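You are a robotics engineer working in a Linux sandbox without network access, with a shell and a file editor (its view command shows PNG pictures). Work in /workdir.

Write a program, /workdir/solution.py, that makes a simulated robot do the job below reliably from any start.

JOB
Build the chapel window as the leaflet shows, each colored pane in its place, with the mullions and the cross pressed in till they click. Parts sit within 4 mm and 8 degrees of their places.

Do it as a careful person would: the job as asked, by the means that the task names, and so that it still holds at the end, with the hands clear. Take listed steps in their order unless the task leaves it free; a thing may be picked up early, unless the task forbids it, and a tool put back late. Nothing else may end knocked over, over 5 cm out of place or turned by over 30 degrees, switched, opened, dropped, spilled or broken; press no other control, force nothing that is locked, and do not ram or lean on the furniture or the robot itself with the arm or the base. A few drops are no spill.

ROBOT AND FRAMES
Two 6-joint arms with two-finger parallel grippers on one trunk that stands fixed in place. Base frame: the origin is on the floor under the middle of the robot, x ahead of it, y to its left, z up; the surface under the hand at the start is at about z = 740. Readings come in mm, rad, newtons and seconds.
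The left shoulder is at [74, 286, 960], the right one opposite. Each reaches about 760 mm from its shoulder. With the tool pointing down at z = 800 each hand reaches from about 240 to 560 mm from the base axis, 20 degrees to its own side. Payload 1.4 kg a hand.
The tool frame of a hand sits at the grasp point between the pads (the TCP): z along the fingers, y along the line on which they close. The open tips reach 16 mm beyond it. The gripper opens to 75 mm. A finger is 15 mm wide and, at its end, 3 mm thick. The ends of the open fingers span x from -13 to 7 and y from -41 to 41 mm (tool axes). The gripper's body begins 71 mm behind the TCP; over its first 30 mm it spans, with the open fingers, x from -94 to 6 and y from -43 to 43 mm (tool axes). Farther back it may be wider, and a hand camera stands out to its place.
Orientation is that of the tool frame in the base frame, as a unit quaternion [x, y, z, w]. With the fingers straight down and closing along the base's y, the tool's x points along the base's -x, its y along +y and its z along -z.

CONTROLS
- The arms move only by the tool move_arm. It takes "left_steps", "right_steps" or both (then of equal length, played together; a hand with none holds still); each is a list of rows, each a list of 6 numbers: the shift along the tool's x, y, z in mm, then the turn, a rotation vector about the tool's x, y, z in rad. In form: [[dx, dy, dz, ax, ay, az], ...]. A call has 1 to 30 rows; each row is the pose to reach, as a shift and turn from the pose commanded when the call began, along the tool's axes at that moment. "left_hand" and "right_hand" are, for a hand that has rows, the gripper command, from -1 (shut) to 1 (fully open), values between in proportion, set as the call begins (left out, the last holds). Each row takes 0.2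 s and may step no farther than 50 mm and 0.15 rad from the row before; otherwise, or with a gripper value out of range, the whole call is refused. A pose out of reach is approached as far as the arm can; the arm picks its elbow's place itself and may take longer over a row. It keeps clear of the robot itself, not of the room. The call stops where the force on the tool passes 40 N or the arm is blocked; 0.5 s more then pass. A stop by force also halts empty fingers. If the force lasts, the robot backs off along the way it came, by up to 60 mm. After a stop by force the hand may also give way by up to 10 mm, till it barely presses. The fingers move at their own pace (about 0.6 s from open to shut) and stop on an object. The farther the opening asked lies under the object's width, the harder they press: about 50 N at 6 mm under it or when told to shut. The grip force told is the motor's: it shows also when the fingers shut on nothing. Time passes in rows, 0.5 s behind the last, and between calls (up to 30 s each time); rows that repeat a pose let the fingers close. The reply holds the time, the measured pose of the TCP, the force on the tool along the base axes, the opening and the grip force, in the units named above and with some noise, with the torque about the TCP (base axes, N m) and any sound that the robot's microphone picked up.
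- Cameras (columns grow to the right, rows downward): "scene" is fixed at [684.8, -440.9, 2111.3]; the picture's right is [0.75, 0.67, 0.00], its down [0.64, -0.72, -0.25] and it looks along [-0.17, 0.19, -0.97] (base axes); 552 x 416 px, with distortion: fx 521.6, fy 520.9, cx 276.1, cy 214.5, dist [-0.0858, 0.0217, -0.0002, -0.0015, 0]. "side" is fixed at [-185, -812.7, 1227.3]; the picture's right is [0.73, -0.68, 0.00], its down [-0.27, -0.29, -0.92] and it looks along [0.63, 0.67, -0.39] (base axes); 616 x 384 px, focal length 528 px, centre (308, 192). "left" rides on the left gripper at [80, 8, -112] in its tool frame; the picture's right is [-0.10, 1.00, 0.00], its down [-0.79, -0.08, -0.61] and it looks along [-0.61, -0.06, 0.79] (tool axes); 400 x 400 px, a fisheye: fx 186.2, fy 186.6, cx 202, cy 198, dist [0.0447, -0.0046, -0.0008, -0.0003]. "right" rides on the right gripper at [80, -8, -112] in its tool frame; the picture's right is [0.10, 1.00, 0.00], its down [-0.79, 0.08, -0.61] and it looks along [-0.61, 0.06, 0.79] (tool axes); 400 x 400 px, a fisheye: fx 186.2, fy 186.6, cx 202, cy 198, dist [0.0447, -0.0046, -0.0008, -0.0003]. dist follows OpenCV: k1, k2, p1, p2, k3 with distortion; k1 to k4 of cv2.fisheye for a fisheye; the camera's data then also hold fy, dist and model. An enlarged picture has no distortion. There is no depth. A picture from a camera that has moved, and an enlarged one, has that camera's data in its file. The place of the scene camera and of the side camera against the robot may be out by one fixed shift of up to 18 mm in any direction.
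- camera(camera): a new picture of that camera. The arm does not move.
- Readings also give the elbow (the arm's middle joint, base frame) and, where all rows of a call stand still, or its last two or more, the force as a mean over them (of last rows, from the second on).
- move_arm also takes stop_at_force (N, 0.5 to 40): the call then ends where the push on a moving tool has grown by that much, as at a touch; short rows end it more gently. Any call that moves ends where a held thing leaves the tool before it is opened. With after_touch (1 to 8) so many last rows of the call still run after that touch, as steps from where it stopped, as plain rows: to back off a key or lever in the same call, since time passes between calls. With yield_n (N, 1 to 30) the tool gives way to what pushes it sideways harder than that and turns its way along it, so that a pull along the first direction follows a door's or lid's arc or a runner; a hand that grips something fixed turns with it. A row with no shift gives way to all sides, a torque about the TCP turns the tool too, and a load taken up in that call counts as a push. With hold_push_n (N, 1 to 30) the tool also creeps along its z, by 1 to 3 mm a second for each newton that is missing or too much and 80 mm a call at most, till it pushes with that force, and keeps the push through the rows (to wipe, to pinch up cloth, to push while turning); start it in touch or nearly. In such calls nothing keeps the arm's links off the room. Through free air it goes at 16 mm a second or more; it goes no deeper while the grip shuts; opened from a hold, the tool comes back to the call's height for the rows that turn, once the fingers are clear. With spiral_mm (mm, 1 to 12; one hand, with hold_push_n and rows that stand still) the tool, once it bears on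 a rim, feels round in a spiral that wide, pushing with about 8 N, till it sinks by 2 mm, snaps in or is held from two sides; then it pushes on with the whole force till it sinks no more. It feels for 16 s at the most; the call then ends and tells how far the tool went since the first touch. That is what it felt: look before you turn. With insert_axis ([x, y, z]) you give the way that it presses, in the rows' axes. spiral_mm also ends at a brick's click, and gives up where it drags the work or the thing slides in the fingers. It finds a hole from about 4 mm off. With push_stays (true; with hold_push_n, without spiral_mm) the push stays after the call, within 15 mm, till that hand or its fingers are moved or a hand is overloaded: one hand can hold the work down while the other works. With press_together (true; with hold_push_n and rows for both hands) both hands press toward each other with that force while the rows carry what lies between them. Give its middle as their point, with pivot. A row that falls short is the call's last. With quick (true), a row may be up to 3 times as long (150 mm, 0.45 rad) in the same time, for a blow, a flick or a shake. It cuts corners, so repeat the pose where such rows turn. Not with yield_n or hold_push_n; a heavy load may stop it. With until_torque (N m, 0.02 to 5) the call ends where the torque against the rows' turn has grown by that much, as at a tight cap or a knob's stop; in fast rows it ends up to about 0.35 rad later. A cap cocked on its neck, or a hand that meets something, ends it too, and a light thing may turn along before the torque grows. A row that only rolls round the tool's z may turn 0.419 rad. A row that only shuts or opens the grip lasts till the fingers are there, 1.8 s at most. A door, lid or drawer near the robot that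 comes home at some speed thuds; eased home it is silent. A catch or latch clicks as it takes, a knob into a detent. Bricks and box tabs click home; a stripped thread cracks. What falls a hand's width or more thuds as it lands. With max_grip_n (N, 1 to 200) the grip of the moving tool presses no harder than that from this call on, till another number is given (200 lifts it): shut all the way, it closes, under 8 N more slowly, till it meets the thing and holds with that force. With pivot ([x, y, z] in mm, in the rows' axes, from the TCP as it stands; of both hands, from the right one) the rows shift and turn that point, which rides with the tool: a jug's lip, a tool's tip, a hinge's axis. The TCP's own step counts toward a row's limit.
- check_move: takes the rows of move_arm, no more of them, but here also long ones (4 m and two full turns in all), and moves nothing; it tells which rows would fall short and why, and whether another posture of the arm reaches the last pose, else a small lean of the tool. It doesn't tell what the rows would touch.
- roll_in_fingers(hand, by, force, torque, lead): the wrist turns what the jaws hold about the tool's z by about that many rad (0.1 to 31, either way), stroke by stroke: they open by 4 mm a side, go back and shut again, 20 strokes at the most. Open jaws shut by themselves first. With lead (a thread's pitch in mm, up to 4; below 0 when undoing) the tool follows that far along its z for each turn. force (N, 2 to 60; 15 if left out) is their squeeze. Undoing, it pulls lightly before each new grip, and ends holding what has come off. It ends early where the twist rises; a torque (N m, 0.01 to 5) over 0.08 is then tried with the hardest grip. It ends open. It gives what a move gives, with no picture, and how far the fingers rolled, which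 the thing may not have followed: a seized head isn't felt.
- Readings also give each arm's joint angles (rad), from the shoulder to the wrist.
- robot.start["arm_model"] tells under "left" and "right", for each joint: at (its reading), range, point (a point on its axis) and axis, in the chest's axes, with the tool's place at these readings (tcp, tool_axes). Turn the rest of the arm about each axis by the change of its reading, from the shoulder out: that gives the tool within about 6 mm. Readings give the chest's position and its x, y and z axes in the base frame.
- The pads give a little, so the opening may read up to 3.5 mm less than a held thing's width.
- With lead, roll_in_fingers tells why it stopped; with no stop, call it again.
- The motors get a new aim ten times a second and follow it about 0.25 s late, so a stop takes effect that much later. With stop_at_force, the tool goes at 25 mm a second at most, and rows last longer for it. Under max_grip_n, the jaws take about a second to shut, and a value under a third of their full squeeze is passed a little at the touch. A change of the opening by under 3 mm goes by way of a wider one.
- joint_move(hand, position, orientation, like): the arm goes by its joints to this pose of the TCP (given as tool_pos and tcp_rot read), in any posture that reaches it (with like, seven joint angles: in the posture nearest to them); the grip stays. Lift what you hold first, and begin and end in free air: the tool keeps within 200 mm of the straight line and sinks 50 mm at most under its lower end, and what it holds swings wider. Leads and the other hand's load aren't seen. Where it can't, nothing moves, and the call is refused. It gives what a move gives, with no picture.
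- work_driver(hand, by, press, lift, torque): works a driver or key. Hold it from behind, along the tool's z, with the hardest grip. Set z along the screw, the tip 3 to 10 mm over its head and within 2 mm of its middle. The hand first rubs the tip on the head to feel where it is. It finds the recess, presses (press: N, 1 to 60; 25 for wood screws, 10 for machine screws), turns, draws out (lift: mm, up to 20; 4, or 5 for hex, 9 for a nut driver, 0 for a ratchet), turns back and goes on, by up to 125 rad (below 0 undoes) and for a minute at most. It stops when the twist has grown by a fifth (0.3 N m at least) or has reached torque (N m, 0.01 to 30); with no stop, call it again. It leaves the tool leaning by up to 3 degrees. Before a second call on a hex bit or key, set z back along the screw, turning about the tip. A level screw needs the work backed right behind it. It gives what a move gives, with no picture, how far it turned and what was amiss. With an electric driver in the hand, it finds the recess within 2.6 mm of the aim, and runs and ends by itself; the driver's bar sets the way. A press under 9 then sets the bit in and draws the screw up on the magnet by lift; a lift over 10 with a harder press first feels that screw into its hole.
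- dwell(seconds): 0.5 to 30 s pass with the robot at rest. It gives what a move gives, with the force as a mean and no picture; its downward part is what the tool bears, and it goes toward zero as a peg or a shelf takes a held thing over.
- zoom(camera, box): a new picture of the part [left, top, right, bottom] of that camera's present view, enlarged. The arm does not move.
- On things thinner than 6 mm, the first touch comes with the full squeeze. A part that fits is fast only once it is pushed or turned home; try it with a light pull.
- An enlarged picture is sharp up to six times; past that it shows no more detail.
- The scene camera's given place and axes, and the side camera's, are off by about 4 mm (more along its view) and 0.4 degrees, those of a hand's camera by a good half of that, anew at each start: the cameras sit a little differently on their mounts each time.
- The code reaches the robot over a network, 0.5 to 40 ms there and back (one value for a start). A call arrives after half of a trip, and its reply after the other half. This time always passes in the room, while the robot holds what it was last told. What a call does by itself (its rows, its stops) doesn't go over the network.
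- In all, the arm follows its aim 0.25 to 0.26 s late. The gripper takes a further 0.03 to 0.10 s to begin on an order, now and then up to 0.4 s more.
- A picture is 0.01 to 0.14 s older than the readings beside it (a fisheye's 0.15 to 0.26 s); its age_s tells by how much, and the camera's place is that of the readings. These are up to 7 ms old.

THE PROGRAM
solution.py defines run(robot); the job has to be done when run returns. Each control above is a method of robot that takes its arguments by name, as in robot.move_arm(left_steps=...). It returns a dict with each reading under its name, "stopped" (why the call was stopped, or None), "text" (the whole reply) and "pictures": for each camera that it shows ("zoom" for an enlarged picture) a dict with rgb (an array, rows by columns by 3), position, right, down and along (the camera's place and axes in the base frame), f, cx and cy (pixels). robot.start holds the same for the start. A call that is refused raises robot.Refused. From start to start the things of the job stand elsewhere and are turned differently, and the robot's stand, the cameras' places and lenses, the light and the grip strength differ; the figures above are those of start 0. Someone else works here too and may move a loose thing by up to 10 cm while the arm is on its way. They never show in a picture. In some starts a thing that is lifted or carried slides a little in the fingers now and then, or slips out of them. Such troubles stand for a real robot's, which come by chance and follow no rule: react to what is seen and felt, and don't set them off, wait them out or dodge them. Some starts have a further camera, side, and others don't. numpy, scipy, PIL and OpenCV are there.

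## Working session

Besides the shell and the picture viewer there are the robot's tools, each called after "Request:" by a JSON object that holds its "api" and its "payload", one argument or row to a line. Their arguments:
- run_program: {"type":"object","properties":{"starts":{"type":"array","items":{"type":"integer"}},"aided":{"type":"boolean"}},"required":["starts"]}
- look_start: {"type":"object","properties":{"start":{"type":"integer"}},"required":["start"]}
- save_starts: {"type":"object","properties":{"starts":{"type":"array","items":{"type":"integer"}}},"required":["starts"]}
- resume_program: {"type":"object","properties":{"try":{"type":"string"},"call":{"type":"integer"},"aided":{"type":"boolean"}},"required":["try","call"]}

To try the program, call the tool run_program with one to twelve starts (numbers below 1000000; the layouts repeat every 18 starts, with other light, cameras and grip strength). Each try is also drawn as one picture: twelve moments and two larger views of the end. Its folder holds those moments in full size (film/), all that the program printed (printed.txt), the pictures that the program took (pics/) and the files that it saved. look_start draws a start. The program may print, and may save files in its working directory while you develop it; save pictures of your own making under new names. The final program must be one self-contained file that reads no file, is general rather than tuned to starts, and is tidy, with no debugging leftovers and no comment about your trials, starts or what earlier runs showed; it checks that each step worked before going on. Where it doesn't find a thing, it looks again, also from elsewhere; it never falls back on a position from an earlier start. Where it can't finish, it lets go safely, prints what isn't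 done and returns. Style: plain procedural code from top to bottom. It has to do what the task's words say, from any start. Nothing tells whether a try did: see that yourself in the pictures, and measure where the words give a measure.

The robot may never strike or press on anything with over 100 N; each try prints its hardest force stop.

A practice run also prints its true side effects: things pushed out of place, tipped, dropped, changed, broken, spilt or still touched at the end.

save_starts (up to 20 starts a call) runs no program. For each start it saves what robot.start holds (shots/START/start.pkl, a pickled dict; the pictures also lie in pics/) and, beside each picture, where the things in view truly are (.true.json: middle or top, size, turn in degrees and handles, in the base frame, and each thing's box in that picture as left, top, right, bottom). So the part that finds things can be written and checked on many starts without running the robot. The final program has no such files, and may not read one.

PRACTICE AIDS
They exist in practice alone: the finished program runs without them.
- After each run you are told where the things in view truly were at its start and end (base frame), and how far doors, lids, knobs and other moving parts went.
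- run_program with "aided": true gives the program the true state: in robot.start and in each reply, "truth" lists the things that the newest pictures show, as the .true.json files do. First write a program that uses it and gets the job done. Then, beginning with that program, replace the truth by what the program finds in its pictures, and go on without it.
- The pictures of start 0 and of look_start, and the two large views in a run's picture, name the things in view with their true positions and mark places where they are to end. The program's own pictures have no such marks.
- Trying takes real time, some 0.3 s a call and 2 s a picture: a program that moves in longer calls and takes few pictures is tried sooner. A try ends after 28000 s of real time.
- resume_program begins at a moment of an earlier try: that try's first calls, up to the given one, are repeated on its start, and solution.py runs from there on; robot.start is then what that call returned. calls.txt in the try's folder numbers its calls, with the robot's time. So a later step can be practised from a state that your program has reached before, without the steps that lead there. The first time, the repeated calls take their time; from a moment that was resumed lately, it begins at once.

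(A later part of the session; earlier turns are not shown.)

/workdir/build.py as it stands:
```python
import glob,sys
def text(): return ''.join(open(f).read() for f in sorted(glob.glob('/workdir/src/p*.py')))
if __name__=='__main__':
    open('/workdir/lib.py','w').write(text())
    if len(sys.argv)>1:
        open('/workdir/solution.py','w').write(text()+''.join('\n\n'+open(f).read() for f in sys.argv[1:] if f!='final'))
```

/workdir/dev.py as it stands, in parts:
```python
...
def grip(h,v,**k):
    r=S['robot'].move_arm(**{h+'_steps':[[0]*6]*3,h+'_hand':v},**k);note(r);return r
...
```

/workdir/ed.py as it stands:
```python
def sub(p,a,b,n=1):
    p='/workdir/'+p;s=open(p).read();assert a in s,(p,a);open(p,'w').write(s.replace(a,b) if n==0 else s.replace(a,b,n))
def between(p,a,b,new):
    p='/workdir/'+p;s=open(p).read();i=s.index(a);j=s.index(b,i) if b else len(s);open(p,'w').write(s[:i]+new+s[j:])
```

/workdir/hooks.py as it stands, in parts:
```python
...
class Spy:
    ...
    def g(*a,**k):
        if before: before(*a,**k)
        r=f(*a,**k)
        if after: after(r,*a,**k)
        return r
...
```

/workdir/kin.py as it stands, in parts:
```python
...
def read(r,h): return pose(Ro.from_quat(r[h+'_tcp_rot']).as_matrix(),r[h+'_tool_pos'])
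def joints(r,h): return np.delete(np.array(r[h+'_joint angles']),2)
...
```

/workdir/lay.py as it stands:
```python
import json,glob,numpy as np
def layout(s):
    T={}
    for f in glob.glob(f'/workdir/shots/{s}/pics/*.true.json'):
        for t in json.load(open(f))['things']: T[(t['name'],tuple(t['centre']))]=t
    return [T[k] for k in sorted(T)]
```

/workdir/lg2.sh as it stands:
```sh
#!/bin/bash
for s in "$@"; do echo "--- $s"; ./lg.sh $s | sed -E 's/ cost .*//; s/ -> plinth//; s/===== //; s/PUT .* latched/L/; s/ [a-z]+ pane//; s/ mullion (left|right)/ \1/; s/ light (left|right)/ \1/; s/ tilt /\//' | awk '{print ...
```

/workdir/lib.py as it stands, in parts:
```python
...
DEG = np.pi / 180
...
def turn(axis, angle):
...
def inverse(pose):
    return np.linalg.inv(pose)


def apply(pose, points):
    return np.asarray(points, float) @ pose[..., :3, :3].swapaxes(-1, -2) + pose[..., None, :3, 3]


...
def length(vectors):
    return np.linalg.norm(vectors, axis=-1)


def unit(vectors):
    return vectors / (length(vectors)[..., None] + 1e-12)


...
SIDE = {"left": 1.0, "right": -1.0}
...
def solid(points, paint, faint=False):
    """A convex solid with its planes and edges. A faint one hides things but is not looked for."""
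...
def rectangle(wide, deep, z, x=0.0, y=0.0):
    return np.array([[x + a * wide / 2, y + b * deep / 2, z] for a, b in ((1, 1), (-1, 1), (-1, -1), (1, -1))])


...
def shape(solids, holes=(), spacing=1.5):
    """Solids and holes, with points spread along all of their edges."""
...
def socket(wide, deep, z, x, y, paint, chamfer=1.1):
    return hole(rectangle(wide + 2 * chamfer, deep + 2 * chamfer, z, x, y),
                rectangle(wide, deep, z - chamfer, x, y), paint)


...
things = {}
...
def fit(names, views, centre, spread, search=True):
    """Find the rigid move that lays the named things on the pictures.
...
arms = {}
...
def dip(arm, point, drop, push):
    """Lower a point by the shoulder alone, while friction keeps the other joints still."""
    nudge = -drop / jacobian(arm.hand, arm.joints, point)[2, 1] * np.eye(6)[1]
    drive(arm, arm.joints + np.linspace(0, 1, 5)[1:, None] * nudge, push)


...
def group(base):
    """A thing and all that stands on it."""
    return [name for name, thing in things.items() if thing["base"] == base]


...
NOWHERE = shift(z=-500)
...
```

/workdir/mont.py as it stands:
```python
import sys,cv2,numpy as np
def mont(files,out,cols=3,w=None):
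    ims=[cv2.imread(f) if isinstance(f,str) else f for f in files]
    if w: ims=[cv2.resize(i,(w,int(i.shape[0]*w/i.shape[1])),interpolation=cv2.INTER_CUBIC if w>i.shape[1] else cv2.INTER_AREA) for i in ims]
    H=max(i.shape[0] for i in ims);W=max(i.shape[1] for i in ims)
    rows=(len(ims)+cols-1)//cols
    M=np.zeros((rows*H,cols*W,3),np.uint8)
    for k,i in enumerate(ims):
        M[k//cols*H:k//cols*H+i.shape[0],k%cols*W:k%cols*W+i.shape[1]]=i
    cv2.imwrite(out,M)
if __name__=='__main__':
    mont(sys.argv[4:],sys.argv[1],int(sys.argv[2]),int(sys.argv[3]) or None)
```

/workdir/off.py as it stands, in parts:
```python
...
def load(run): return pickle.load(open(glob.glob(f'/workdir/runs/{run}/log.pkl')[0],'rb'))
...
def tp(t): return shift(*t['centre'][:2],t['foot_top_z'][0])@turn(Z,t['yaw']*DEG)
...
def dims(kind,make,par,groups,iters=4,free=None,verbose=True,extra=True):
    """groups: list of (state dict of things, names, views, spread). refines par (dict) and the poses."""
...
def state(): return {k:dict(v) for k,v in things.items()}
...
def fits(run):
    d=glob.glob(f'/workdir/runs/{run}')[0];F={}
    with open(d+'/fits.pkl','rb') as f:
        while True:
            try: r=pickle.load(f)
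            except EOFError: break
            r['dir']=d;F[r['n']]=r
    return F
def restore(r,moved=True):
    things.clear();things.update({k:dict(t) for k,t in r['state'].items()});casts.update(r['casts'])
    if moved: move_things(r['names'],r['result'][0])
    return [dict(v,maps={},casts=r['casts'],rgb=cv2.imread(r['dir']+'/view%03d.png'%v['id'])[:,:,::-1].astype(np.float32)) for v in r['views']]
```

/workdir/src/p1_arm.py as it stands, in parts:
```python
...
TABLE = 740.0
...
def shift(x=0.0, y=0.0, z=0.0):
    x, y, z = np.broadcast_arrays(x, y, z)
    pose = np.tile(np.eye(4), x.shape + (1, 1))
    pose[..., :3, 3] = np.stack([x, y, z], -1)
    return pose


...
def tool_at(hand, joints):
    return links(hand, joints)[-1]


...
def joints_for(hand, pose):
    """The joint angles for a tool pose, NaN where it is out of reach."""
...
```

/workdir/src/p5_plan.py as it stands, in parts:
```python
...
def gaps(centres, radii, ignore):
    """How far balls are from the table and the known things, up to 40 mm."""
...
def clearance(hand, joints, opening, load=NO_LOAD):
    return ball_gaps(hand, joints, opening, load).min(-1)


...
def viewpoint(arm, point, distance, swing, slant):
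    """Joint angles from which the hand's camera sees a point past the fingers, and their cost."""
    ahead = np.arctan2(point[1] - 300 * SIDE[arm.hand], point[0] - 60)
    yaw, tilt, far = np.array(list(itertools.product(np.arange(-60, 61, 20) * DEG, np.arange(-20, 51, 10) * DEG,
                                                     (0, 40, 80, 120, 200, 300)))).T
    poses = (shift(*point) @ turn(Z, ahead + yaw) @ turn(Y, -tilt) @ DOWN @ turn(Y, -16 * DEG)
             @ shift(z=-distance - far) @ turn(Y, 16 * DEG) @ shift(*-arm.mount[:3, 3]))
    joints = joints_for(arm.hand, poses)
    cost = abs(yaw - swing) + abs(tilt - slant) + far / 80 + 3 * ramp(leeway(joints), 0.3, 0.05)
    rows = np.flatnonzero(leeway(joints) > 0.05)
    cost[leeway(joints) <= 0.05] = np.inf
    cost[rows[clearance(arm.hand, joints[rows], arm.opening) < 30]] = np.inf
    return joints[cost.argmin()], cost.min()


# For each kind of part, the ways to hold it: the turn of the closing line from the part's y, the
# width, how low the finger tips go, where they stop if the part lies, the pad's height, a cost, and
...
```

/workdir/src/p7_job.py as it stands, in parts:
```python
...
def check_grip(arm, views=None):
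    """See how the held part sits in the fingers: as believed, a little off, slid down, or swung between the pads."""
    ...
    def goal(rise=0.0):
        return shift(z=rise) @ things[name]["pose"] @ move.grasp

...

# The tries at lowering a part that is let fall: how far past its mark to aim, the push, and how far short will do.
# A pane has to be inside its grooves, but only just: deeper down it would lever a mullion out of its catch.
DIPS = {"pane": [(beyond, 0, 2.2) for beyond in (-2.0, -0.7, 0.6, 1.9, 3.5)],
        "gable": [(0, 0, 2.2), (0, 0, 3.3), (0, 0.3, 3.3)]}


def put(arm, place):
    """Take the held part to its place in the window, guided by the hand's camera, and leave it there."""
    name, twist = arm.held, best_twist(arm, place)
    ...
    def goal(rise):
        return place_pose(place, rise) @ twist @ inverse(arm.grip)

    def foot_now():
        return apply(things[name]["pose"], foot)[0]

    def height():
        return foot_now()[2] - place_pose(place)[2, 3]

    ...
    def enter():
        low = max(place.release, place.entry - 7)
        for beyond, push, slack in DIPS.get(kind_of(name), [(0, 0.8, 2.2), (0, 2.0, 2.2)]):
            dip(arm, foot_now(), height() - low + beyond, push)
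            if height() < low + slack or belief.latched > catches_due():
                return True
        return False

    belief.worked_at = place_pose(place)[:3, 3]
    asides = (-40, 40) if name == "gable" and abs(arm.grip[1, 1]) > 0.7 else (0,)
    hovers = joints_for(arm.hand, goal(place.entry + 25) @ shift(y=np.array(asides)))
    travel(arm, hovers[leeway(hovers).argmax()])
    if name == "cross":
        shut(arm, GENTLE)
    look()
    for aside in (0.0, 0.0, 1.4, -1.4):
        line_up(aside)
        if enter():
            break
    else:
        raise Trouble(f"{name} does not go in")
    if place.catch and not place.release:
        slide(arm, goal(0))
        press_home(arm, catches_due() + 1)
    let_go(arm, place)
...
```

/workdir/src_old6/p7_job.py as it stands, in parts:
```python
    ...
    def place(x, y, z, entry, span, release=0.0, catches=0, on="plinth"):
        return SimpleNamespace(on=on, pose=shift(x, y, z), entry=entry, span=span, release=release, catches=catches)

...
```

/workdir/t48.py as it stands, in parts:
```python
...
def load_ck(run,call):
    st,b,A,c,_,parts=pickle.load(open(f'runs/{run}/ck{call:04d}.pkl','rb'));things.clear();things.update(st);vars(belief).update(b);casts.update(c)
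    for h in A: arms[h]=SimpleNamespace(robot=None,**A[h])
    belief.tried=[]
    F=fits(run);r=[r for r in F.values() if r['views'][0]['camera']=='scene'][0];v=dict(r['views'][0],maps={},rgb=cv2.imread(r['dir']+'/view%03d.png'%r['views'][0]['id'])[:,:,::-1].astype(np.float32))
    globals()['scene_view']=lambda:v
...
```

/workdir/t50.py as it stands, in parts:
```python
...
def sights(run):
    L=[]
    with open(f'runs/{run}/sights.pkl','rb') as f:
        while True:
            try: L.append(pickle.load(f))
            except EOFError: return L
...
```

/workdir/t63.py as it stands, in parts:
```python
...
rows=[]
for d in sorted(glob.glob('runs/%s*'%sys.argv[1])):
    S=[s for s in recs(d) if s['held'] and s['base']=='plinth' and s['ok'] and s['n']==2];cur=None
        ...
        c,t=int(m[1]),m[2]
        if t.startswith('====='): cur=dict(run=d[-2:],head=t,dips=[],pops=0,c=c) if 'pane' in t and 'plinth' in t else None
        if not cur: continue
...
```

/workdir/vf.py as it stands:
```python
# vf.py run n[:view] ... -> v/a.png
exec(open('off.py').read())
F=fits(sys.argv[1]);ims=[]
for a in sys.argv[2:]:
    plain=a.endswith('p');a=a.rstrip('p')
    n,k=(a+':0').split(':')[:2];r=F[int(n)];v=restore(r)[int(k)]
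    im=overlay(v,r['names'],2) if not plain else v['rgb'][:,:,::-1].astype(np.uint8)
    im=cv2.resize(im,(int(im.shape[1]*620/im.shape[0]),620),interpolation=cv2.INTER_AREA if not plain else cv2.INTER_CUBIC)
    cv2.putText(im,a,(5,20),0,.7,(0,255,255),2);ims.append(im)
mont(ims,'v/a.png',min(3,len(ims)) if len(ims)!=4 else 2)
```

```bash
cd /workdir; for d in runs/03[2-6]*; do awk '/=====/{h=$4" "$5" "$(NF-4)} /closed/{print h, $4}' $d/dev.txt; done | grep -E "gable|cross" | sed -E 's/ -> / /' | awk '{k=$1" "$2" "$3; n[k]++; s[k]=s[k]" "$4} END{for(k in n) print k, n[k], substr(s[k],1,110)}'; cat > t69.py <<'E'
exec(open('off.py').read())
F=fits('036_start82')
for n in (326,329,332,335):
    r=F[n];V=restore(r);g=things['gable']['pose'];top=apply(g,[(0,0,70)])[0];eye=V[0]['pose'][:3,3];ray=unit(top-eye)
    print(n,'dist %.0f'%length(top-eye),'ray',(g[:3,:3].T@ray).round(2))
    G=group('plinth')
    for tag,names,views in (('all',G,V),('fish',G,V[:1]),('no gable',[k for k in G if k!='gable'],V[:1]),('gable',['gable'],V),('gable zoom',['gable'],V[1:])):
        m,f,S=fit(names,views,top,np.diag([5,5,5,.02,.02,.02]),False);d=apply(m,[top])[0]-top
        print('   %-10s f %.2f'%(tag,f),'along %.1f +- %.1f'%(d@ray,length(ray@S[:3])),(g[:3,:3].T@d).round(1),(g[:3,:3].T@Rotation.from_matrix(m[:3,:3]).as_rotvec()/DEG).round(1))
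E
python3 t69.py
```

```text
cross cross 38 18  36.7 36.6 36.8 36.7 36.9 37.0 36.7 36.4 36.7 36.9 36.7 36.5 36.5 36.8 36.6 36.8 36.9 36.9
gable gable 30 22  30.1 30.0 30.1 29.9 30.0 30.1 30.2 29.7 30.1 29.9 30.0 30.0 30.0 29.9 29.9 29.8 30.2 29.7 29.9 30.1 29.8 29.9
cross cross 10 23  9.1 9.3 9.2 8.9 9.1 9.2 9.2 9.3 9.3 9.1 9.2 9.2 9.5 9.3 8.9 9.2 9.1 9.3 9.4 9.0 9.4 9.2 9.2
gable gable 28 24  27.5 27.3 27.5 27.6 27.1 27.6 27.3 27.4 27.2 27.3 27.1 27.2 27.3 27.6 27.4 27.5 27.1 27.2 26.9 27.4 27.4 27.2
gable crown 26 12  28.6 25.6 25.6 25.5 25.8 25.9 25.8 25.9 25.7 25.5 25.9 25.7
326 dist 181 ray [ 0.77 -0.03 -0.64]
   all        f 0.98 along -0.4 +- 0.4 [-0.3  0.   0.3] [-0. -0. -0.]
   fish       f 0.98 along -0.7 +- 0.9 [-0.5 -0.1  0.5] [ 0.  -0.1 -0.1]
   no gable   f 1.00 along 0.0 +- 1.5 [0.5 0.9 0.6] [-0.3  0.2  0. ]
   gable      f 0.97 along -0.5 +- 0.4 [-0.3  0.1  0.3] [-0.3 -0.3 -0. ]
   gable zoom f 0.99 along -0.1 +- 0.5 [-0.1  0.2  0.1] [-0.5 -0.3  0.1]
329 dist 171 ray [ 0.82 -0.05 -0.58]
   all        f 0.97 along 0.1 +- 0.3 [ 0.1 -0.  -0. ] [-0.  0.  0.]
   fish       f 0.96 along -0.8 +- 0.8 [-0.6 -0.1  0.6] [-0.  -0.1 -0.1]
   no gable   f 0.99 along 0.2 +- 1.2 [-0.1  1.4 -0.6] [-0.4 -0.2 -0. ]
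   gable      f 0.96 along -0.5 +- 0.4 [-0.4  0.   0.3] [-0.1  0.1 -0. ]
   gable zoom f 0.99 along -0.0 +- 0.5 [-0.   0.1  0. ] [-0.4  0.1  0.1]
332 dist 171 ray [ 0.82 -0.04 -0.58]
   all        f 0.98 along -0.0 +- 0.3 [-0. -0.  0.] [ 0. -0. -0.]
   fish       f 0.97 along -0.7 +- 0.7 [-0.5 -0.1  0.5] [ 0.  -0.1 -0.1]
   no gable   f 0.95 along -0.3 +- 1.2 [-0.5  0.6 -0.2] [-0.1 -0.2 -0.1]
   gable      f 0.98 along -0.5 +- 0.4 [-0.4  0.   0.3] [-0.1  0.1 -0. ]
   gable zoom f 0.99 along 0.0 +- 0.5 [ 0.   0.1 -0. ] [-0.3 -0.   0.1]
335 dist 171 ray [ 0.82 -0.04 -0.58]
   all        f 0.98 along -0.0 +- 0.3 [-0.  0.  0.] [-0. -0. -0.]
   fish       f 0.96 along -0.4 +- 0.8 [-0.2 -0.   0.4] [-0.   0.  -0.1]
   no gable   f 1.00 along 0.2 +- 1.2 [-0.   1.4 -0.5] [-0.3 -0.1 -0.2]
   gable      f 0.96 along -0.3 +- 0.4 [-0.3  0.   0.2] [-0.1  0.  -0. ]
   gable zoom f 0.96 along 0.1 +- 0.5 [ 0.1  0.1 -0.1] [-0.3 -0.   0.1]
```

```bash
cd /workdir; python3 - <<'E'
import json,glob
for f in sorted(glob.glob('shots/*/pics/*scene*.true.json'))[:4]:
    J=json.load(open(f));J=J if isinstance(J,list) else J.get('things',J)
    for t in J:
        if 'gable' in t['name']: print({k:v for k,v in t.items() if k!='box'})
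E
cat > t70.py <<'E'
exec(open('off.py').read())
def make(T=30.,BT=26.2,BW=28.,H=11.,C=1.4,BC=1.2,top=70.):
    arch=[(110,0),(110,17),(90,30.3),(55,44.2),(14,54.1)]
    boss=[*rectangle(BW,BT,50),*rectangle(BW,BT,top-BC),*rectangle(BW-2*BC,BT-2*BC,top)]
    body=[(a*x,b*T/2,z) for x,z in arch for a in (1,-1) for b in (1,-1)]
    return shape([solid(body,'brown'),solid(boss,'brown')],[socket(H,H,top,0,0,'brown',C)])
sets={'edge':[],'broad':[]}
for d in sorted(glob.glob('runs/03[56]*')):
    F=fits(d[5:]);k=0
    for n,r in F.items():
        if r['names']==['gable'] and len(r['views'])==2 and r['state'].get('cross',{}).get('base') in SIDE and r['state']['gable']['shape']=='gable' and r['result'][1]>.85 and k<2:
            V=restore(r);g=things['gable']['pose'];ray=g[:3,:3].T@unit(apply(g,[(0,0,70)])[0]-V[0]['pose'][:3,3]);k+=1
            sets['edge' if abs(ray[0])>abs(ray[1]) else 'broad'].append((state(),['gable'],V[::-1],np.diag([4,4,4,.01,.01,.01])))
import pickle
for key,G in sets.items():
    print(key,len(G))
    dims('gable',make,dict(T=30.,BT=26.2,BW=28.,H=11.,C=1.4,BC=1.2,top=70.),G,4,free=['T','BT','H','C','BC']+['BW']*(key=='broad'))
E
python3 t70.py
```

```text
{'name': 'window gable', 'centre': [287.0, -115.0, 775.0], 'size': [220.0, 31.0, 70.0], 'yaw': 79.0, 'tilt': 0, 'foot_top_z': [740.0, 810.0]}
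{'name': 'window gable', 'centre': [309.0, -8.0, 775.0], 'size': [220.0, 31.0, 70.0], 'yaw': 83.0, 'tilt': 0, 'foot_top_z': [740.0, 810.0]}
{'name': 'window gable', 'centre': [308.0, 21.0, 775.0], 'size': [220.0, 31.0, 70.0], 'yaw': -78.0, 'tilt': 0, 'foot_top_z': [740.0, 810.0]}
{'name': 'window gable', 'centre': [272.0, -69.0, 775.0], 'size': [220.0, 31.0, 70.0], 'yaw': 101.0, 'tilt': 0, 'foot_top_z': [740.0, 810.0]}
edge 14
found 0.95 mad 0.38 T=30.39(0.07) BT=26.20(0.07) H=10.96(0.04) C=1.25(0.03) BC=1.13(0.02) bias [-0.077 -0.127  0.138]
found 0.96 mad 0.30 T=30.51(0.07) BT=26.16(0.07) H=10.94(0.04) C=1.23(0.03) BC=1.14(0.02) bias [-0.106 -0.145  0.174]
found 0.95 mad 0.26 T=30.50(0.07) BT=26.10(0.07) H=10.91(0.04) C=1.26(0.04) BC=1.11(0.03) bias [-0.122 -0.115  0.124]
found 0.95 mad 0.23 T=30.51(0.07) BT=26.08(0.07) H=10.91(0.04) C=1.26(0.04) BC=1.10(0.03) bias [-0.127 -0.106  0.103]
broad 22
found 0.97 mad 0.22 T=30.02(0.04) BT=26.02(0.06) BW=27.96(0.02) H=10.91(0.03) C=1.28(0.02) BC=1.19(0.02) bias [-0.108 -0.101  0.062]
found 0.97 mad 0.23 T=30.05(0.05) BT=26.02(0.05) BW=27.95(0.02) H=10.90(0.03) C=1.26(0.02) BC=1.19(0.02) bias [-0.135 -0.101  0.061]
found 0.97 mad 0.22 T=30.01(0.05) BT=26.14(0.06) BW=27.99(0.03) H=10.89(0.03) C=1.29(0.03) BC=1.24(0.02) bias [-0.163 -0.119  0.045]
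found 0.97 mad 0.22 T=29.96(0.05) BT=26.22(0.06) BW=28.00(0.03) H=10.89(0.03) C=1.31(0.03) BC=1.28(0.02) bias [-0.174 -0.141  0.045]
```

```bash
cd /workdir; sed -n '1,/^def replay/p' t56.py | cut -c1-260; cat > t71.py <<'E'
exec(open('t70.py').read().split("sets=")[0])
import pickle
def recs(d):
    R=[]
    with open(d+'/sights.pkl','rb') as f:
        while True:
            try: R.append(pickle.load(f))
            except EOFError: return R
G={'held':[],'table':[]}
for d in sorted(glob.glob('runs/03[3-6]*')):
    S=[s for s in recs(d) if s['held']=='gable' and s['base']=='plinth' and s['ok'] and s['n']==2 and s['truth']]
    if not S: continue
    F=fits(d[5:])
    for s in S[:3]:
        r=F[s['fit']]
        if r['state']['gable']['shape']!='gable': continue
        T={t['name']:t for t in s['truth']}
        if 'window gable' not in T or 'window plinth' not in T: continue
        V=restore(r);g=things['gable']['pose'];c=apply(g,[(0,0,35)])[0];ray=g[:3,:3].T@unit(c-V[0]['pose'][:3,3])
        if abs(ray[0])<abs(ray[1]): continue
        P=things['plinth']['pose'];tpl=T['window plinth'];Pt=tp(tpl)
        if Pt[:3,0]@P[:3,0]<0: Pt=Pt@turn(Z,np.pi)
        ct=apply(P@inverse(Pt),[T['window gable']['centre']])[0];ra=unit(c-V[0]['pose'][:3,3])
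        m,f,_=fit(['gable'],V[::-1],c,np.diag([4,4,4,.01,.01,.01]),False);cf=apply(m,[c])[0]
        print(d[5:],'believed-true along %.1f'%((c-ct)@ra),'free-true along %.1f'%((cf-ct)@ra),(g[:3,:3].T@(cf-ct)).round(1),'f %.2f'%f)
E
python3 t71.py
```

```text
# replay of the in-hand fits with other rules; error against truth
exec(open('off.py').read())
import multiprocessing as mp
def recs(d):
    with open(d+'/sights.pkl','rb') as f:
        while True:
            try: yield pickle.load(f)
            except EOFError: return
def episodes(run):
    F=fits(run);S=[r for r in recs('runs/'+run)];eps=[];cur=None
    for n in sorted(F):
        r=F[n];nm=r['names'][0];th=r['state'][nm]
        if th['base'] in SIDE and 'finger' not in nm:
            palm=r['state'][th['base']+' palm']['pose']
            if len(r['views'])==1:
                if not cur or cur['looks'] or cur['name']!=nm:
                    cur=dict(run=run,name=nm,hand=th['base'],grip=inverse(palm)@th['pose'],looks=[],shape=th['shape'],n=n);eps.append(cur)
            elif cur and cur['name']==nm and (not cur['looks'] or cur['looks'][-1]['r']['views'][0]['id']!=r['views'][0]['id']):
                s=next((s for s in S if s.get('fit',0)>n),None);m=n
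                while m in F and F[m]['names']==[nm]: m+=1
                if m not in F or F[m]['state'][nm]['base'] not in SIDE: continue
                old=inverse(F[m]['state'][th['base']+' palm']['pose'])@F[m]['state'][nm]['pose']
                cur['looks'].append(dict(r=r,palm=palm,old=old,s=s if s and s['held']==nm and s['base']=='plinth' and s['ok'] and s['n']==2 else None))
    return eps
def error(s,grip):
    if not s: return None
    T=s['truth'] or [];pl=[t for t in T if 'plinth' in t['name']];sh=s['part']['shape'];pts=SHAPES[sh]['points']
    tool=tool_at(s['hand'],s['read']+s['after']);pose=tool@grip
    mid=apply(pose,[(pts.min(0)+pts.max(0))/2])[0];c=[t for t in T if sh.split()[-1] in t['name']]
    if not c or not pl: return None
    t=min(c,key=lambda t:length(np.array(t['centre'])-mid));P=s['P1'];Pt=tp(pl[0])
    if Pt[:3,0]@P[:3,0]<0: Pt=Pt@turn(Z,np.pi)
    e=P[:3,:3].T@(mid-P[:3,3])-Pt[:3,:3].T@(np.array(t['centre'])-Pt[:3,3])
    if length(e)>20: return None
    away=P[:3,:3].T@unit(np.r_[(mid-s['eye'][:3,3])[:2],0]);return np.array([e@away,e@np.cross([0,0,1],away),e[2]])
def replay(ep):
033_start53 believed-true along 1.1 free-true along 1.1 [ 1.   0.2 -0.6] f 0.90
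033_start53 believed-true along 0.6 free-true along 0.6 [ 0.5 -0.4 -0.4] f 0.91
033_start54 believed-true along 0.0 free-true along 0.2 [-0.1  0.9 -0.4] f 0.87
033_start54 believed-true along 0.2 free-true along 0.2 [-0.1  0.4 -0.5] f 0.91
033_start54 believed-true along -0.5 free-true along -0.5 [-0.8  0.5 -0.4] f 0.90
033_start55 believed-true along -0.5 free-true along -0.4 [-0.5 -0.2 -0.2] f 0.85
033_start55 believed-true along -0.9 free-true along -0.9 [-0.9  0.4  0.1] f 0.90
033_start56 believed-true along -0.6 free-true along -0.6 [-0.6 -0.4 -0.3] f 0.85
033_start56 believed-true along -0.1 free-true along -0.1 [-0.1 -1.2 -1.1] f 0.89
033_start56 believed-true along -0.7 free-true along -0.7 [-0.7 -1.2 -0.8] f 0.87
033_start59 believed-true along -0.2 free-true along -0.2 [ 0.2 -0.5  0. ] f 0.86
033_start59 believed-true along -0.5 free-true along -0.5 [ 0.5  0.  -0. ] f 0.90
033_start59 believed-true along -0.4 free-true along -0.4 [ 0.3 -0.3  0.2] f 0.89
033_start65 believed-true along 0.3 free-true along 0.3 [-0.3 -0.9 -0.5] f 0.94
033_start65 believed-true along -0.2 free-true along -0.2 [ 0.5  0.1 -1. ] f 0.94
033_start65 believed-true along -0.9 free-true along -0.9 [ 1.1 -0.3 -1. ] f 0.93
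033_start69 believed-true along 0.8 free-true along 0.8 [-0.8  0.4 -0.2] f 0.94
033_start69 believed-true along 0.1 free-true along 0.1 [-0.6 -0.9  1.1] f 0.94
034_start53 believed-true along -1.0 free-true along -0.7 [-0.7 -0.6 -0.1] f 0.84
034_start53 believed-true along -0.4 free-true along -0.2 [-0.4 -0.5 -0.8] f 0.91
034_start54 believed-true along -0.0 free-true along 1.0 [ 1.1 -0.6 -0. ] f 0.88
034_start54 believed-true along -0.4 free-true along 0.6 [ 0.9 -0.2  0.3] f 0.89
034_start55 believed-true along -1.6 free-true along -0.9 [-1.   0.3  0.1] f 0.83
034_start55 believed-true along -1.1 free-true along -0.7 [-0.6 -0.5  0.3] f 0.87
034_start59 believed-true along -1.2 free-true along -1.0 [ 0.7 -0.1  0.7] f 0.86
034_start59 believed-true along -0.7 free-true along -0.6 [0.6 0.4 0.3] f 0.87
035_start58 believed-true along -1.0 free-true along -0.8 [-0.8 -0.1  0.2] f 0.87
035_start58 believed-true along -0.4 free-true along -0.3 [-0.3  0.4 -0.1] f 0.90
035_start58 believed-true along -0.4 free-true along -0.2 [-0.2  0.3  0.3] f 0.89
035_start63 believed-true along -0.5 free-true along -0.5 [ 0.6  0.1 -0.7] f 0.90
035_start63 believed-true along -1.1 free-true along -1.1 [ 1.3  0.3 -1. ] f 0.90
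035_start63 believed-true along -0.4 free-true along -0.4 [ 0.5 -0.2 -0.6] f 0.90
035_start77 believed-true along 0.5 free-true along 0.5 [-0.4 -0.1 -0.3] f 0.86
035_start77 believed-true along 0.4 free-true along 0.5 [-0.7  0.   0.4] f 0.89
035_start77 believed-true along 0.2 free-true along 0.2 [-0.4  0.6  0.3] f 0.90
036_start71 believed-true along 0.5 free-true along 0.4 [ 0.2  0.5 -0.6] f 0.91
036_start71 believed-true along -0.3 free-true along -0.3 [-0.6 -0.  -0.8] f 0.93
036_start71 believed-true along -0.9 free-true along -0.9 [-1.   0.2 -0.3] f 0.94
036_start72 believed-true along -1.3 free-true along -0.9 [-1.3  0.1 -0.7] f 0.93
036_start72 believed-true along -1.1 free-true along -0.6 [-0.9  0.4 -0.4] f 0.92
036_start82 believed-true along -1.0 free-true along -0.6 [ 0.5 -0.   0.4] f 0.93
036_start82 believed-true along -0.6 free-true along -0.0 [-0.1  0.   0.2] f 0.94
036_start87 believed-true along 0.2 free-true along 0.3 [-0.3 -0.2 -0. ] f 0.95
036_start87 believed-true along -0.2 free-true along 0.0 [-0.5 -0.9  1.2] f 0.93
036_start87 believed-true along -0.3 free-true along -0.0 [-0.3 -0.8  0.8] f 0.94
```

```bash
cd /workdir; cp -r src src_old13; cat > e1.py <<'E'
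from ed import sub
p='src/p7_job.py'
sub(p,'''# The tries at lowering a part that is let fall: how far past its mark to aim, the push, and how far short will do.
# A pane has to be inside its grooves, but only just: deeper down it would lever a mullion out of its catch.
DIPS = {"pane": [(beyond, 0, 2.2) for beyond in (-2.0, -0.7, 0.6, 1.9, 3.5)],
        "gable": [(0, 0, 2.2), (0, 0, 3.3), (0, 0.3, 3.3)]}
''','''# The tries at lowering a part that is let fall: how far past its mark to aim, the push, and how far short will do.
# A pane has to be inside its grooves, but only just: deeper down it would lever a mullion out of its catch.
DIPS = {"pane": [(beyond, 0, 1.2) for beyond in (-1.8, -0.5, 0.7, 2.0, 3.5)],
        "gable": [(0, 0, 2.2), (0, 0, 3.3), (0, 0.3, 3.3)],
        "cross": [(0.5, 0.8, -1.5), (2.5, 1.2, -1.5)]}
# A camera is least sure along its line of sight, so a part that does not go in is tried farther off and nearer by.
ASIDES = {"part": (0.0, 0.0, 1.4, -1.4), "cross": (0.0, 2.5, -2.5, 5.0), "cross, edge on": (1.6, 4.1, -0.9, 6.6)}
''')
sub(p,'''            dip(arm, foot_now(), height() - low + beyond, push)
''','''            dip(arm, foot_now(), height() - low + beyond, push)
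            if name == "cross":
                check_grip(arm)
''')
sub(p,'''    asides = (-40, 40) if name == "gable" and abs(arm.grip[1, 1]) > 0.7 else (0,)
    hovers = joints_for(arm.hand, goal(place.entry + 25) @ shift(y=np.array(asides)))
''','''    edge_on = abs(arm.grip[1, 1]) > 0.7
    sidesteps = (-40, 40) if name == "gable" and edge_on else (0,)
    hovers = joints_for(arm.hand, goal(place.entry + 25) @ shift(y=np.array(sidesteps)))
''')
sub(p,'''    for aside in (0.0, 0.0, 1.4, -1.4):
''','''    for aside in ASIDES["part" if name != "cross" else "cross, edge on" if edge_on else "cross"]:
''')
p='src/p5_plan.py'
sub(p,'''    cost[rows[clearance(arm.hand, joints[rows], arm.opening) < 30]] = np.inf
''','''    cost[rows[clearance(arm.hand, joints[rows], arm.opening) < 30]] = np.inf
    if point[2] < TABLE + 20:
        ways = unit((poses[rows] @ arm.mount)[:, :3, 3] - point)
        cost[rows] += 4 * (gaps(point + ways[:, None] * np.arange(45, 260, 12)[:, None], 7, SIDE).min(1) < 0)
''')
E
python3 e1.py; grep -n "^def unit" -A3 src/p1_arm.py; cat > t67.py <<'E'
exec(open('t48.py').read().split("if __name__")[0])
load_ck('036_start68',428);things['pane 7']['pose']=NOWHERE
for pt in ((569,-22,755),(560,-43,755),(600,60,755),(380,0,755)):
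  for swing in (0,-.7,.5):
    pt=np.array(pt,float);o=[]
    for h,a in arms.items():
        j,c=viewpoint(a,pt,240,swing,(15+20*abs(swing))*DEG);e=(tool_at(h,j)@a.mount)[:3,3];o.append('%s %.1f %s'%(h,c,(e-pt).round()))
    print(pt,swing,o)
E
python3 t67.py; ./lg2.sh 036_start75 | tail -12
```

```text
64:def unit(vectors):
65-    return vectors / (length(vectors)[..., None] + 1e-12)
66-
67-
[569. -22. 755.] 0 ['left 1.8 [-219.  138.  250.]', 'right 2.5 [ -94. -241.  250.]']
[569. -22. 755.] -0.7 ['left 1.7 [-91. 284. 201.]', 'right 2.9 [ -94. -241.  250.]']
[569. -22. 755.] 0.5 ['left 2.1 [-219.  138.  250.]', 'right 1.8 [ -94. -241.  250.]']
[560. -43. 755.] 0 ['left 2.8 [-88. 317. 146.]', 'right 2.5 [-100. -239.  250.]']
[560. -43. 755.] -0.7 ['left 1.9 [-88. 317. 146.]', 'right 2.9 [-100. -239.  250.]']
[560. -43. 755.] 0.5 ['left 3.1 [-88. 317. 146.]', 'right 1.8 [-100. -239.  250.]']
[600.  60. 755.] 0 ['left 1.3 [-96. 197.  98.]', 'right 1.8 [-215. -144.  250.]']
[600.  60. 755.] -0.7 ['left 0.4 [-96. 197.  98.]', 'right 2.2 [-215. -144.  250.]']
[600.  60. 755.] 0.5 ['left 1.6 [-96. 197.  98.]', 'right 2.1 [-215. -144.  250.]']
[380.   0. 755.] 0 ['left 0.1 [-77.  72. 216.]', 'right 0.1 [-103.  -96.  194.]']
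[380.   0. 755.] -0.7 ['left 0.0 [-21. 171. 167.]', 'right 0.0 [-172.   -9.  167.]']
[380.   0. 755.] 0.5 ['left 0.2 [-159.   68.  167.]', 'right 0.2 [ -78. -154.  167.]']
[415] pane 3 -> [388. -37.] right 56/24 ; [442] L 4
[442] pane 3 left 56/24 ; [471] !! thud ; [474] L 4
[474] pane 7 right 56/48 ; [513] L 4
[514] pane 1 -> [ 339. -284.] right 56/24 ; [532] L 4
[532] pane 1 left 56/48 ; [561] !! pop ; [565] L 3
[572] mullion 1 left 18/24 ; [601] mullion 2 left 18/32 ; [612] !! snap ; [619] pane 5 -> [343. -46.] right 56/24 ; [649] L 4
[649] pane 5 left 56/24 ; [677] L 4
[677] pane 8 right 56/48 ; [709] L 4
[709] gable gable left 28/32 ; [761] seated gable False ; [761] TROUBLE gable does not sit in its place | missing gable [(None, 37.2), (None, 65.2)]
[789] gable gable right 28/80 ; [824] L 4
[824] cross cross -> gable left 38/32 ; [865] !! snap ; [866] L 5
[869] END latched 5 filled 17 t 1764.7
```

```bash
cd /workdir; awk -F'[][]' '{split($2,a," "); if (a[1]>=709 && a[1]<=824) print}' runs/036_start75/dev.txt | grep -v -E "fit#|settle|over " | cut -c1-130 | head -50; for d in runs/036_* runs/035_*; do echo -n "${d:5} "; awk '/===== gable.*plinth/{f=1; printf "%s/%s ", $(NF-4),$(NF-2)} /=====/&&!/gable.*plinth/{f=0} f&&/ dip /{gsub(/.*dip /,""); gsub(/ tilt.*/,""); printf "%s; ", $0} f&&/!!/{printf "%s ", $5}' $d/dev.txt | cut -c1-220; echo; done | grep -v '^$'
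```

```text
[709 1937s] seated pane 8 True
[709 1937s] PUT pane 8 latched 4
[709 1937s] ===== gable gable -> plinth left 28 tilt 32 cost 0.17
[726 1981s] closed 27.4 [-0.48 -0.    0.05]
[732 2000s]    look [-0.   0.5 -1. ] [-1.   1.3 26.4] tilt 0.4 F[ 0.6  0.2 -1.9]
[739 2019s]    look [ 1.1 -0.3  0. ] [1.3 0.9 7.1] tilt 0.1 F[ 0.1 -1.1 -1.2]
[742 2028s]    look [-0.8  0.2 -0. ] [-0.3  1.4  7.3] tilt 0.3 F[ 0.5 -0.1 -0.8]
[748 2050s]    look [-0.3 -0.1 -0.1] [-0.2  1.   6.8] tilt 0.2 F[-1.3 -0.1 -1.9]
[749 2055s] dip 0 [-0.5  0.7  3.3] tilt 0.6 F[-1.3  0.6 -1.6]
[749 2055s] let go [-0.5  0.7  3.3] tilt 0.6 F[-1.3  0.6 -1.6]
[761 2087s] seated gable False
[761 2087s] TROUBLE gable does not sit in its place | missing gable [(None, 37.2), (None, 65.2)]
[765 2091s]    truth indow plinth [519, 148, 752] z740-764 y-91 t0 | ss tea light [549, 97, 776] z758-794 y-142 t0 | ss tea light 
[775 2127s] locate gable [440. 165. 755.] False [423. 197. 790.] [0.25 0.89 0.39]
[779 2156s] locate gable [219. 400. 755.] False [345. 185. 879.] [ 0.86  0.44 -0.26]
[788 2184s]    look [-0.6 -1.3  1. ] 
[788 2184s] locate gable [489. 150. 755.] True [421. 164. 767.] [-0.02  0.92 -0.39]
[789 2188s] ===== gable gable -> plinth right 28 tilt 80 cost 2.37
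[806 2229s] closed 27.4 [ 0.42  0.   -0.81]
[814 2263s]    look [3.6 3.4 0.2] [ 9.4  5.3 33.1] tilt 0.5 F[-2.  -3.7 -0.8]
[819 2275s]    look [-0.2  0.1 -0. ] [-0.4  0.7  4.8] tilt 0.3 F[-0.2 -0.7 -0.8]
[820 2277s] dip 0 [0.5 1.2 0.5] tilt 0.7 F[-0.6 -0.3 -2.5]
[820 2277s] let go [0.5 1.2 0.5] tilt 0.7 F[-0.6 -0.3 -2.5]
[824 2285s] seated gable True
[824 2285s] PUT gable latched 4
[824 2285s] ===== cross cross -> gable left 38 tilt 32 cost 0.44
036_start66 28/32 0 [-0.5  0.2  1.7]; 
036_start67 28/24 0 [0.3 0.1 5. ]; 0 [ 0.2 -0.1  4.7]; 
036_start68 
036_start70 28/36 0 [0.3 0.1 5.6]; 0 [ 0.4 -0.3  2.9]; 28/48 0 [-0.4 -0.6  0.8]; 
036_start71 30/44 0 [0.2 0.4 3.5]; 
036_start72 30/36 0 [-1.6  0.1  1.8]; 
036_start74 28/44 0 [-0.9 -0.5  3.9]; 0 [-0.6 -0.2  3.8]; 
036_start75 28/32 0 [-0.5  0.7  3.3]; 28/80 0 [0.5 1.2 0.5]; 
036_start78 28/32 0 [-0.6  0.9  1.9]; 
036_start81 28/48 0 [ 0.8 -0.8  6.2]; 0 [ 1.  -1.1  5.9]; 0.3 [ 0.5 -0.8  2.2]; 
036_start82 30/32 0 [0.7 0.2 3.6]; 
036_start87 30/40 0 [0.4 0.2 0.6]; 
035_start57 28/32 0.0 [-0.4  1.1  5.1]; 0.0 [0.3 0.4 2.2]; 
035_start58 30/40 0.0 [0.  0.6 4.3]; 0.0 [0.1 0.7 1.5]; 26/56 0.0 [ 0.2 -0.3  1. ]; 
035_start60 28/32 0.0 [0.1 1.  4.6]; 0.0 [0.3 1.  4.6]; 
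035_start61 28/32 0.0 [-1.2  0.7 -0.7]; 
035_start62 28/24 0.0 [ 0.8 -0.2  0.9]; 
035_start63 30/48 0.0 [ 0.5 -0.2 -0.5]; 
035_start64 
035_start77 30/32 0.0 [-0.5  0.1  0.8]; 
```

```bash
cd /workdir; sed -e "s/if 'pane' in t and 'plinth' in t/if 'gable' in t and 'plinth' in t/" -e "/^for w in/,\$d" -e "s/'runs\/%s\*'%sys.argv\[1\]/sys.argv[1]/" t63.py > t72.py; python3 t72.py 'runs/03[3-6]*' all | sed -E 's/err \(\[[^]]*\], /e /' | cut -c1-150
```

```text
52 514 28 32 0 PUT e [0.0, -0.3, -0.1]) [[-0.6, 0.7, 1.7]]
53 694 30 40 0 PUT e [-0.5, 0.5, -0.5]) [[-0.2, -0.5, 2.4]]
53 924 26 56 0 PUT err None [[0.3, 0.7, 4.0], [0.6, -0.2, -0.2]]
54 512 30 32 0 PUT e [0.2, 0.1, -0.1]) [[0.1, 0.2, -2.8]]
54 741 26 56 0 PUT err None [[1.5, 0.4, 5.4], [1.6, 0.2, 2.8]]
55 1074 30 40 0 PUT e [-0.9, 0.2, 0.0]) [[-0.1, -1.6, 4.6], [0.1, -0.7, 4.6]]
56 635 30 56 0 PUT e [0.7, 1.2, -0.8]) [[-0.8, 0.4, 1.7]]
59 524 30 32 0 PUT e [0.3, -0.3, 0.2]) [[0.2, 1.0, 1.2]]
65 561 30 48 0 PUT e [0.4, -0.1, 0.2]) [[-0.4, 0.9, -1.8]]
65 822 26 56 0 PUT err None [[-0.0, -0.4, 5.0], [-0.4, 0.2, 4.5]]
69 887 30 40 0 PUT e [0.6, 1.0, 1.1]) [[-0.6, -0.5, 2.2]]
69 1141 26 56 0 PUT err None [[0.5, 0.1, 2.6]]
53 550 30 40 0 PUT e [0.6, 0.7, -0.4]) [[-0.2, -0.4, -0.2]]
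54 543 30 32 1 PUT e [-0.3, 0.2, 1.4]) [[0.6, 1.4, 2.6]]
54 720 28 32 0 PUT e [0.6, -0.3, 0.5]) [[-0.4, 0.6, 1.3]]
55 585 30 40 0 PUT e [-0.8, -0.8, 1.0]) [[0.6, -0.0, 4.7], [0.6, -0.7, 4.6]]
59 491 30 32 0 PUT e [0.7, 0.4, 0.2]) [[-0.4, 0.9, 4.8], [-0.6, 1.1, 4.3]]
57 740 28 32 0 PUT e [-0.6, 0.1, -0.3]) [[-0.4, 1.1, 5.1], [0.3, 0.4, 2.2]]
58 732 30 40 0 PUT e [0.6, -0.1, 0.3]) [[0.0, 0.6, 4.3], [0.1, 0.7, 1.5]]
58 992 26 56 0 PUT err None [[0.2, -0.3, 1.0]]
60 922 28 32 0 PUT e [0.1, -0.7, 0.5]) [[0.1, 1.0, 4.6], [0.3, 1.0, 4.6]]
61 541 28 32 0 PUT e [0.1, -0.1, 0.2]) [[-1.2, 0.7, -0.7]]
62 626 28 24 0 PUT e [0.8, 1.2, 1.0]) [[0.8, -0.2, 0.9]]
63 753 30 48 0 PUT e [0.5, -0.2, -0.5]) [[0.5, -0.2, -0.5]]
77 604 30 32 0 PUT e [-0.3, 0.5, 0.4]) [[-0.5, 0.1, 0.8]]
66 708 28 32 0 PUT e [-0.5, -0.5, 0.5]) [[-0.5, 0.2, 1.7]]
67 538 28 24 0 PUT e [0.7, -0.6, 0.5]) [[0.3, 0.1, 5.0], [0.2, -0.1, 4.7]]
70 508 28 36 0 PUT e [-0.9, -0.1, 0.6]) [[0.3, 0.1, 5.6], [0.4, -0.3, 2.9]]
70 805 28 48 0 PUT e [0.2, -0.2, -0.5]) [[-0.4, -0.6, 0.8]]
71 559 30 44 0 PUT e [1.0, -0.1, -0.3]) [[0.2, 0.4, 3.5]]
72 566 30 36 0 PUT e [1.2, -0.3, 0.1]) [[-1.6, 0.1, 1.8]]
74 576 28 44 0 PUT e [-0.4, -0.1, -0.2]) [[-0.9, -0.5, 3.9], [-0.6, -0.2, 3.8]]
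75 709 28 32 0 TRO e [-0.5, 0.0, -0.2]) [[-0.5, 0.7, 3.3]]
75 789 28 80 0 PUT e [0.0, -0.1, -0.2]) [[0.5, 1.2, 0.5]]
78 804 28 32 0 PUT e [-1.1, -0.7, 1.0]) [[-0.6, 0.9, 1.9]]
81 701 28 48 0 PUT e [-0.6, -0.8, 0.6]) [[0.8, -0.8, 6.2], [1.0, -1.1, 5.9], [0.5, -0.8, 2.2]]
82 678 30 32 0 PUT e [-0.3, -0.0, 0.7]) [[0.7, 0.2, 3.6]]
87 637 30 40 0 PUT e [0.2, 0.9, 1.0]) [[0.4, 0.2, 0.6]]
```

```bash
cd /workdir; awk -F'[][]' '{split($2,a," "); if (a[1]>=746 && a[1]<=761) print}' runs/036_start75/dev.txt | cut -c1-130 | head -30
```

```text
[746 2045s]     settle (0.7, 0.012) (0.4 -0.6 1.3|0.1) (0.4 -0.9 1.1|0.1) (-1.6 1.3 -1.8|0.6) (0.4 0.1 0.9|0.2)
[748 2048s]   fit#313 gable 2 found 0.94 move [ 0.  0. -0.] [ 0. -0. -0.]
[748 2049s]   fit#314 gable 2 found 0.94 move [ 0.2  0.  -0.1] [-0.   0.1 -0. ]
[748 2049s]   fit#315 gable 2 found 0.94 move [ 0.3  0.  -0.1] [-0.   0.1 -0. ]
[748 2050s]   fit#316 plinth 2 found 0.94 move [ 0.2 -0.4  0.2] [-0. -0. -0.]
[748 2050s]    look [-0.3 -0.1 -0.1] [-0.2  1.   6.8] tilt 0.2 F[-1.3 -0.1 -1.9]
[748 2050s]     settle (0.7, 0.012) 
[748 2050s] over [-0.2  1.   6.8] tilt 0.2 F[-1.3 -0.1 -1.9]
[749 2055s] dip 0 [-0.5  0.7  3.3] tilt 0.6 F[-1.3  0.6 -1.6]
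[749 2055s] let go [-0.5  0.7  3.3] tilt 0.6 F[-1.3  0.6 -1.6]
[752 2062s]   fit#317 plinth 1 found 0.50 move [-0.1  1.6 -0.6] [0.1 0.1 0.1]
[754 2067s]   fit#318 plinth 1 found 0.50 move [-0.5 -0.6 -0.6] [-0.   0.1 -0. ]
[755 2069s]   fit#319 gable 2 found 0.01 move [-0.1 -0.2  0.3] [-0.3 -0.2 -0. ]
[755 2070s]   fit#320 gable 2 found 0.01 move [-0.7 -0.7 -1.6] [-1.9 -1.   0.4]
[757 2076s]   fit#321 plinth 1 found 0.50 move [-0.5  2.8 -0.8] [0.2 0.1 0.1]
[758 2078s]   fit#322 gable 2 found 0.01 move [ 0.2 -0.1  0.5] [-0.2  0.2  0.3]
[758 2079s]   fit#323 gable 2 found 0.03 move [ -0.9  -1.  -10.9] [-2.4  1.6 -1.1]
[761 2087s]   fit#324 plinth 1 found 0.43 move [-1.3 -5.  -0. ] [-0.3  0.1 -0.4]
[761 2087s] seated gable False
[761 2087s] TROUBLE gable does not sit in its place | missing gable [(None, 37.2), (None, 65.2)]
```

```bash
cd /workdir; python3 vf.py 036_start75 313:1 313:0 316:1 317p
```

```text
(no output)
```

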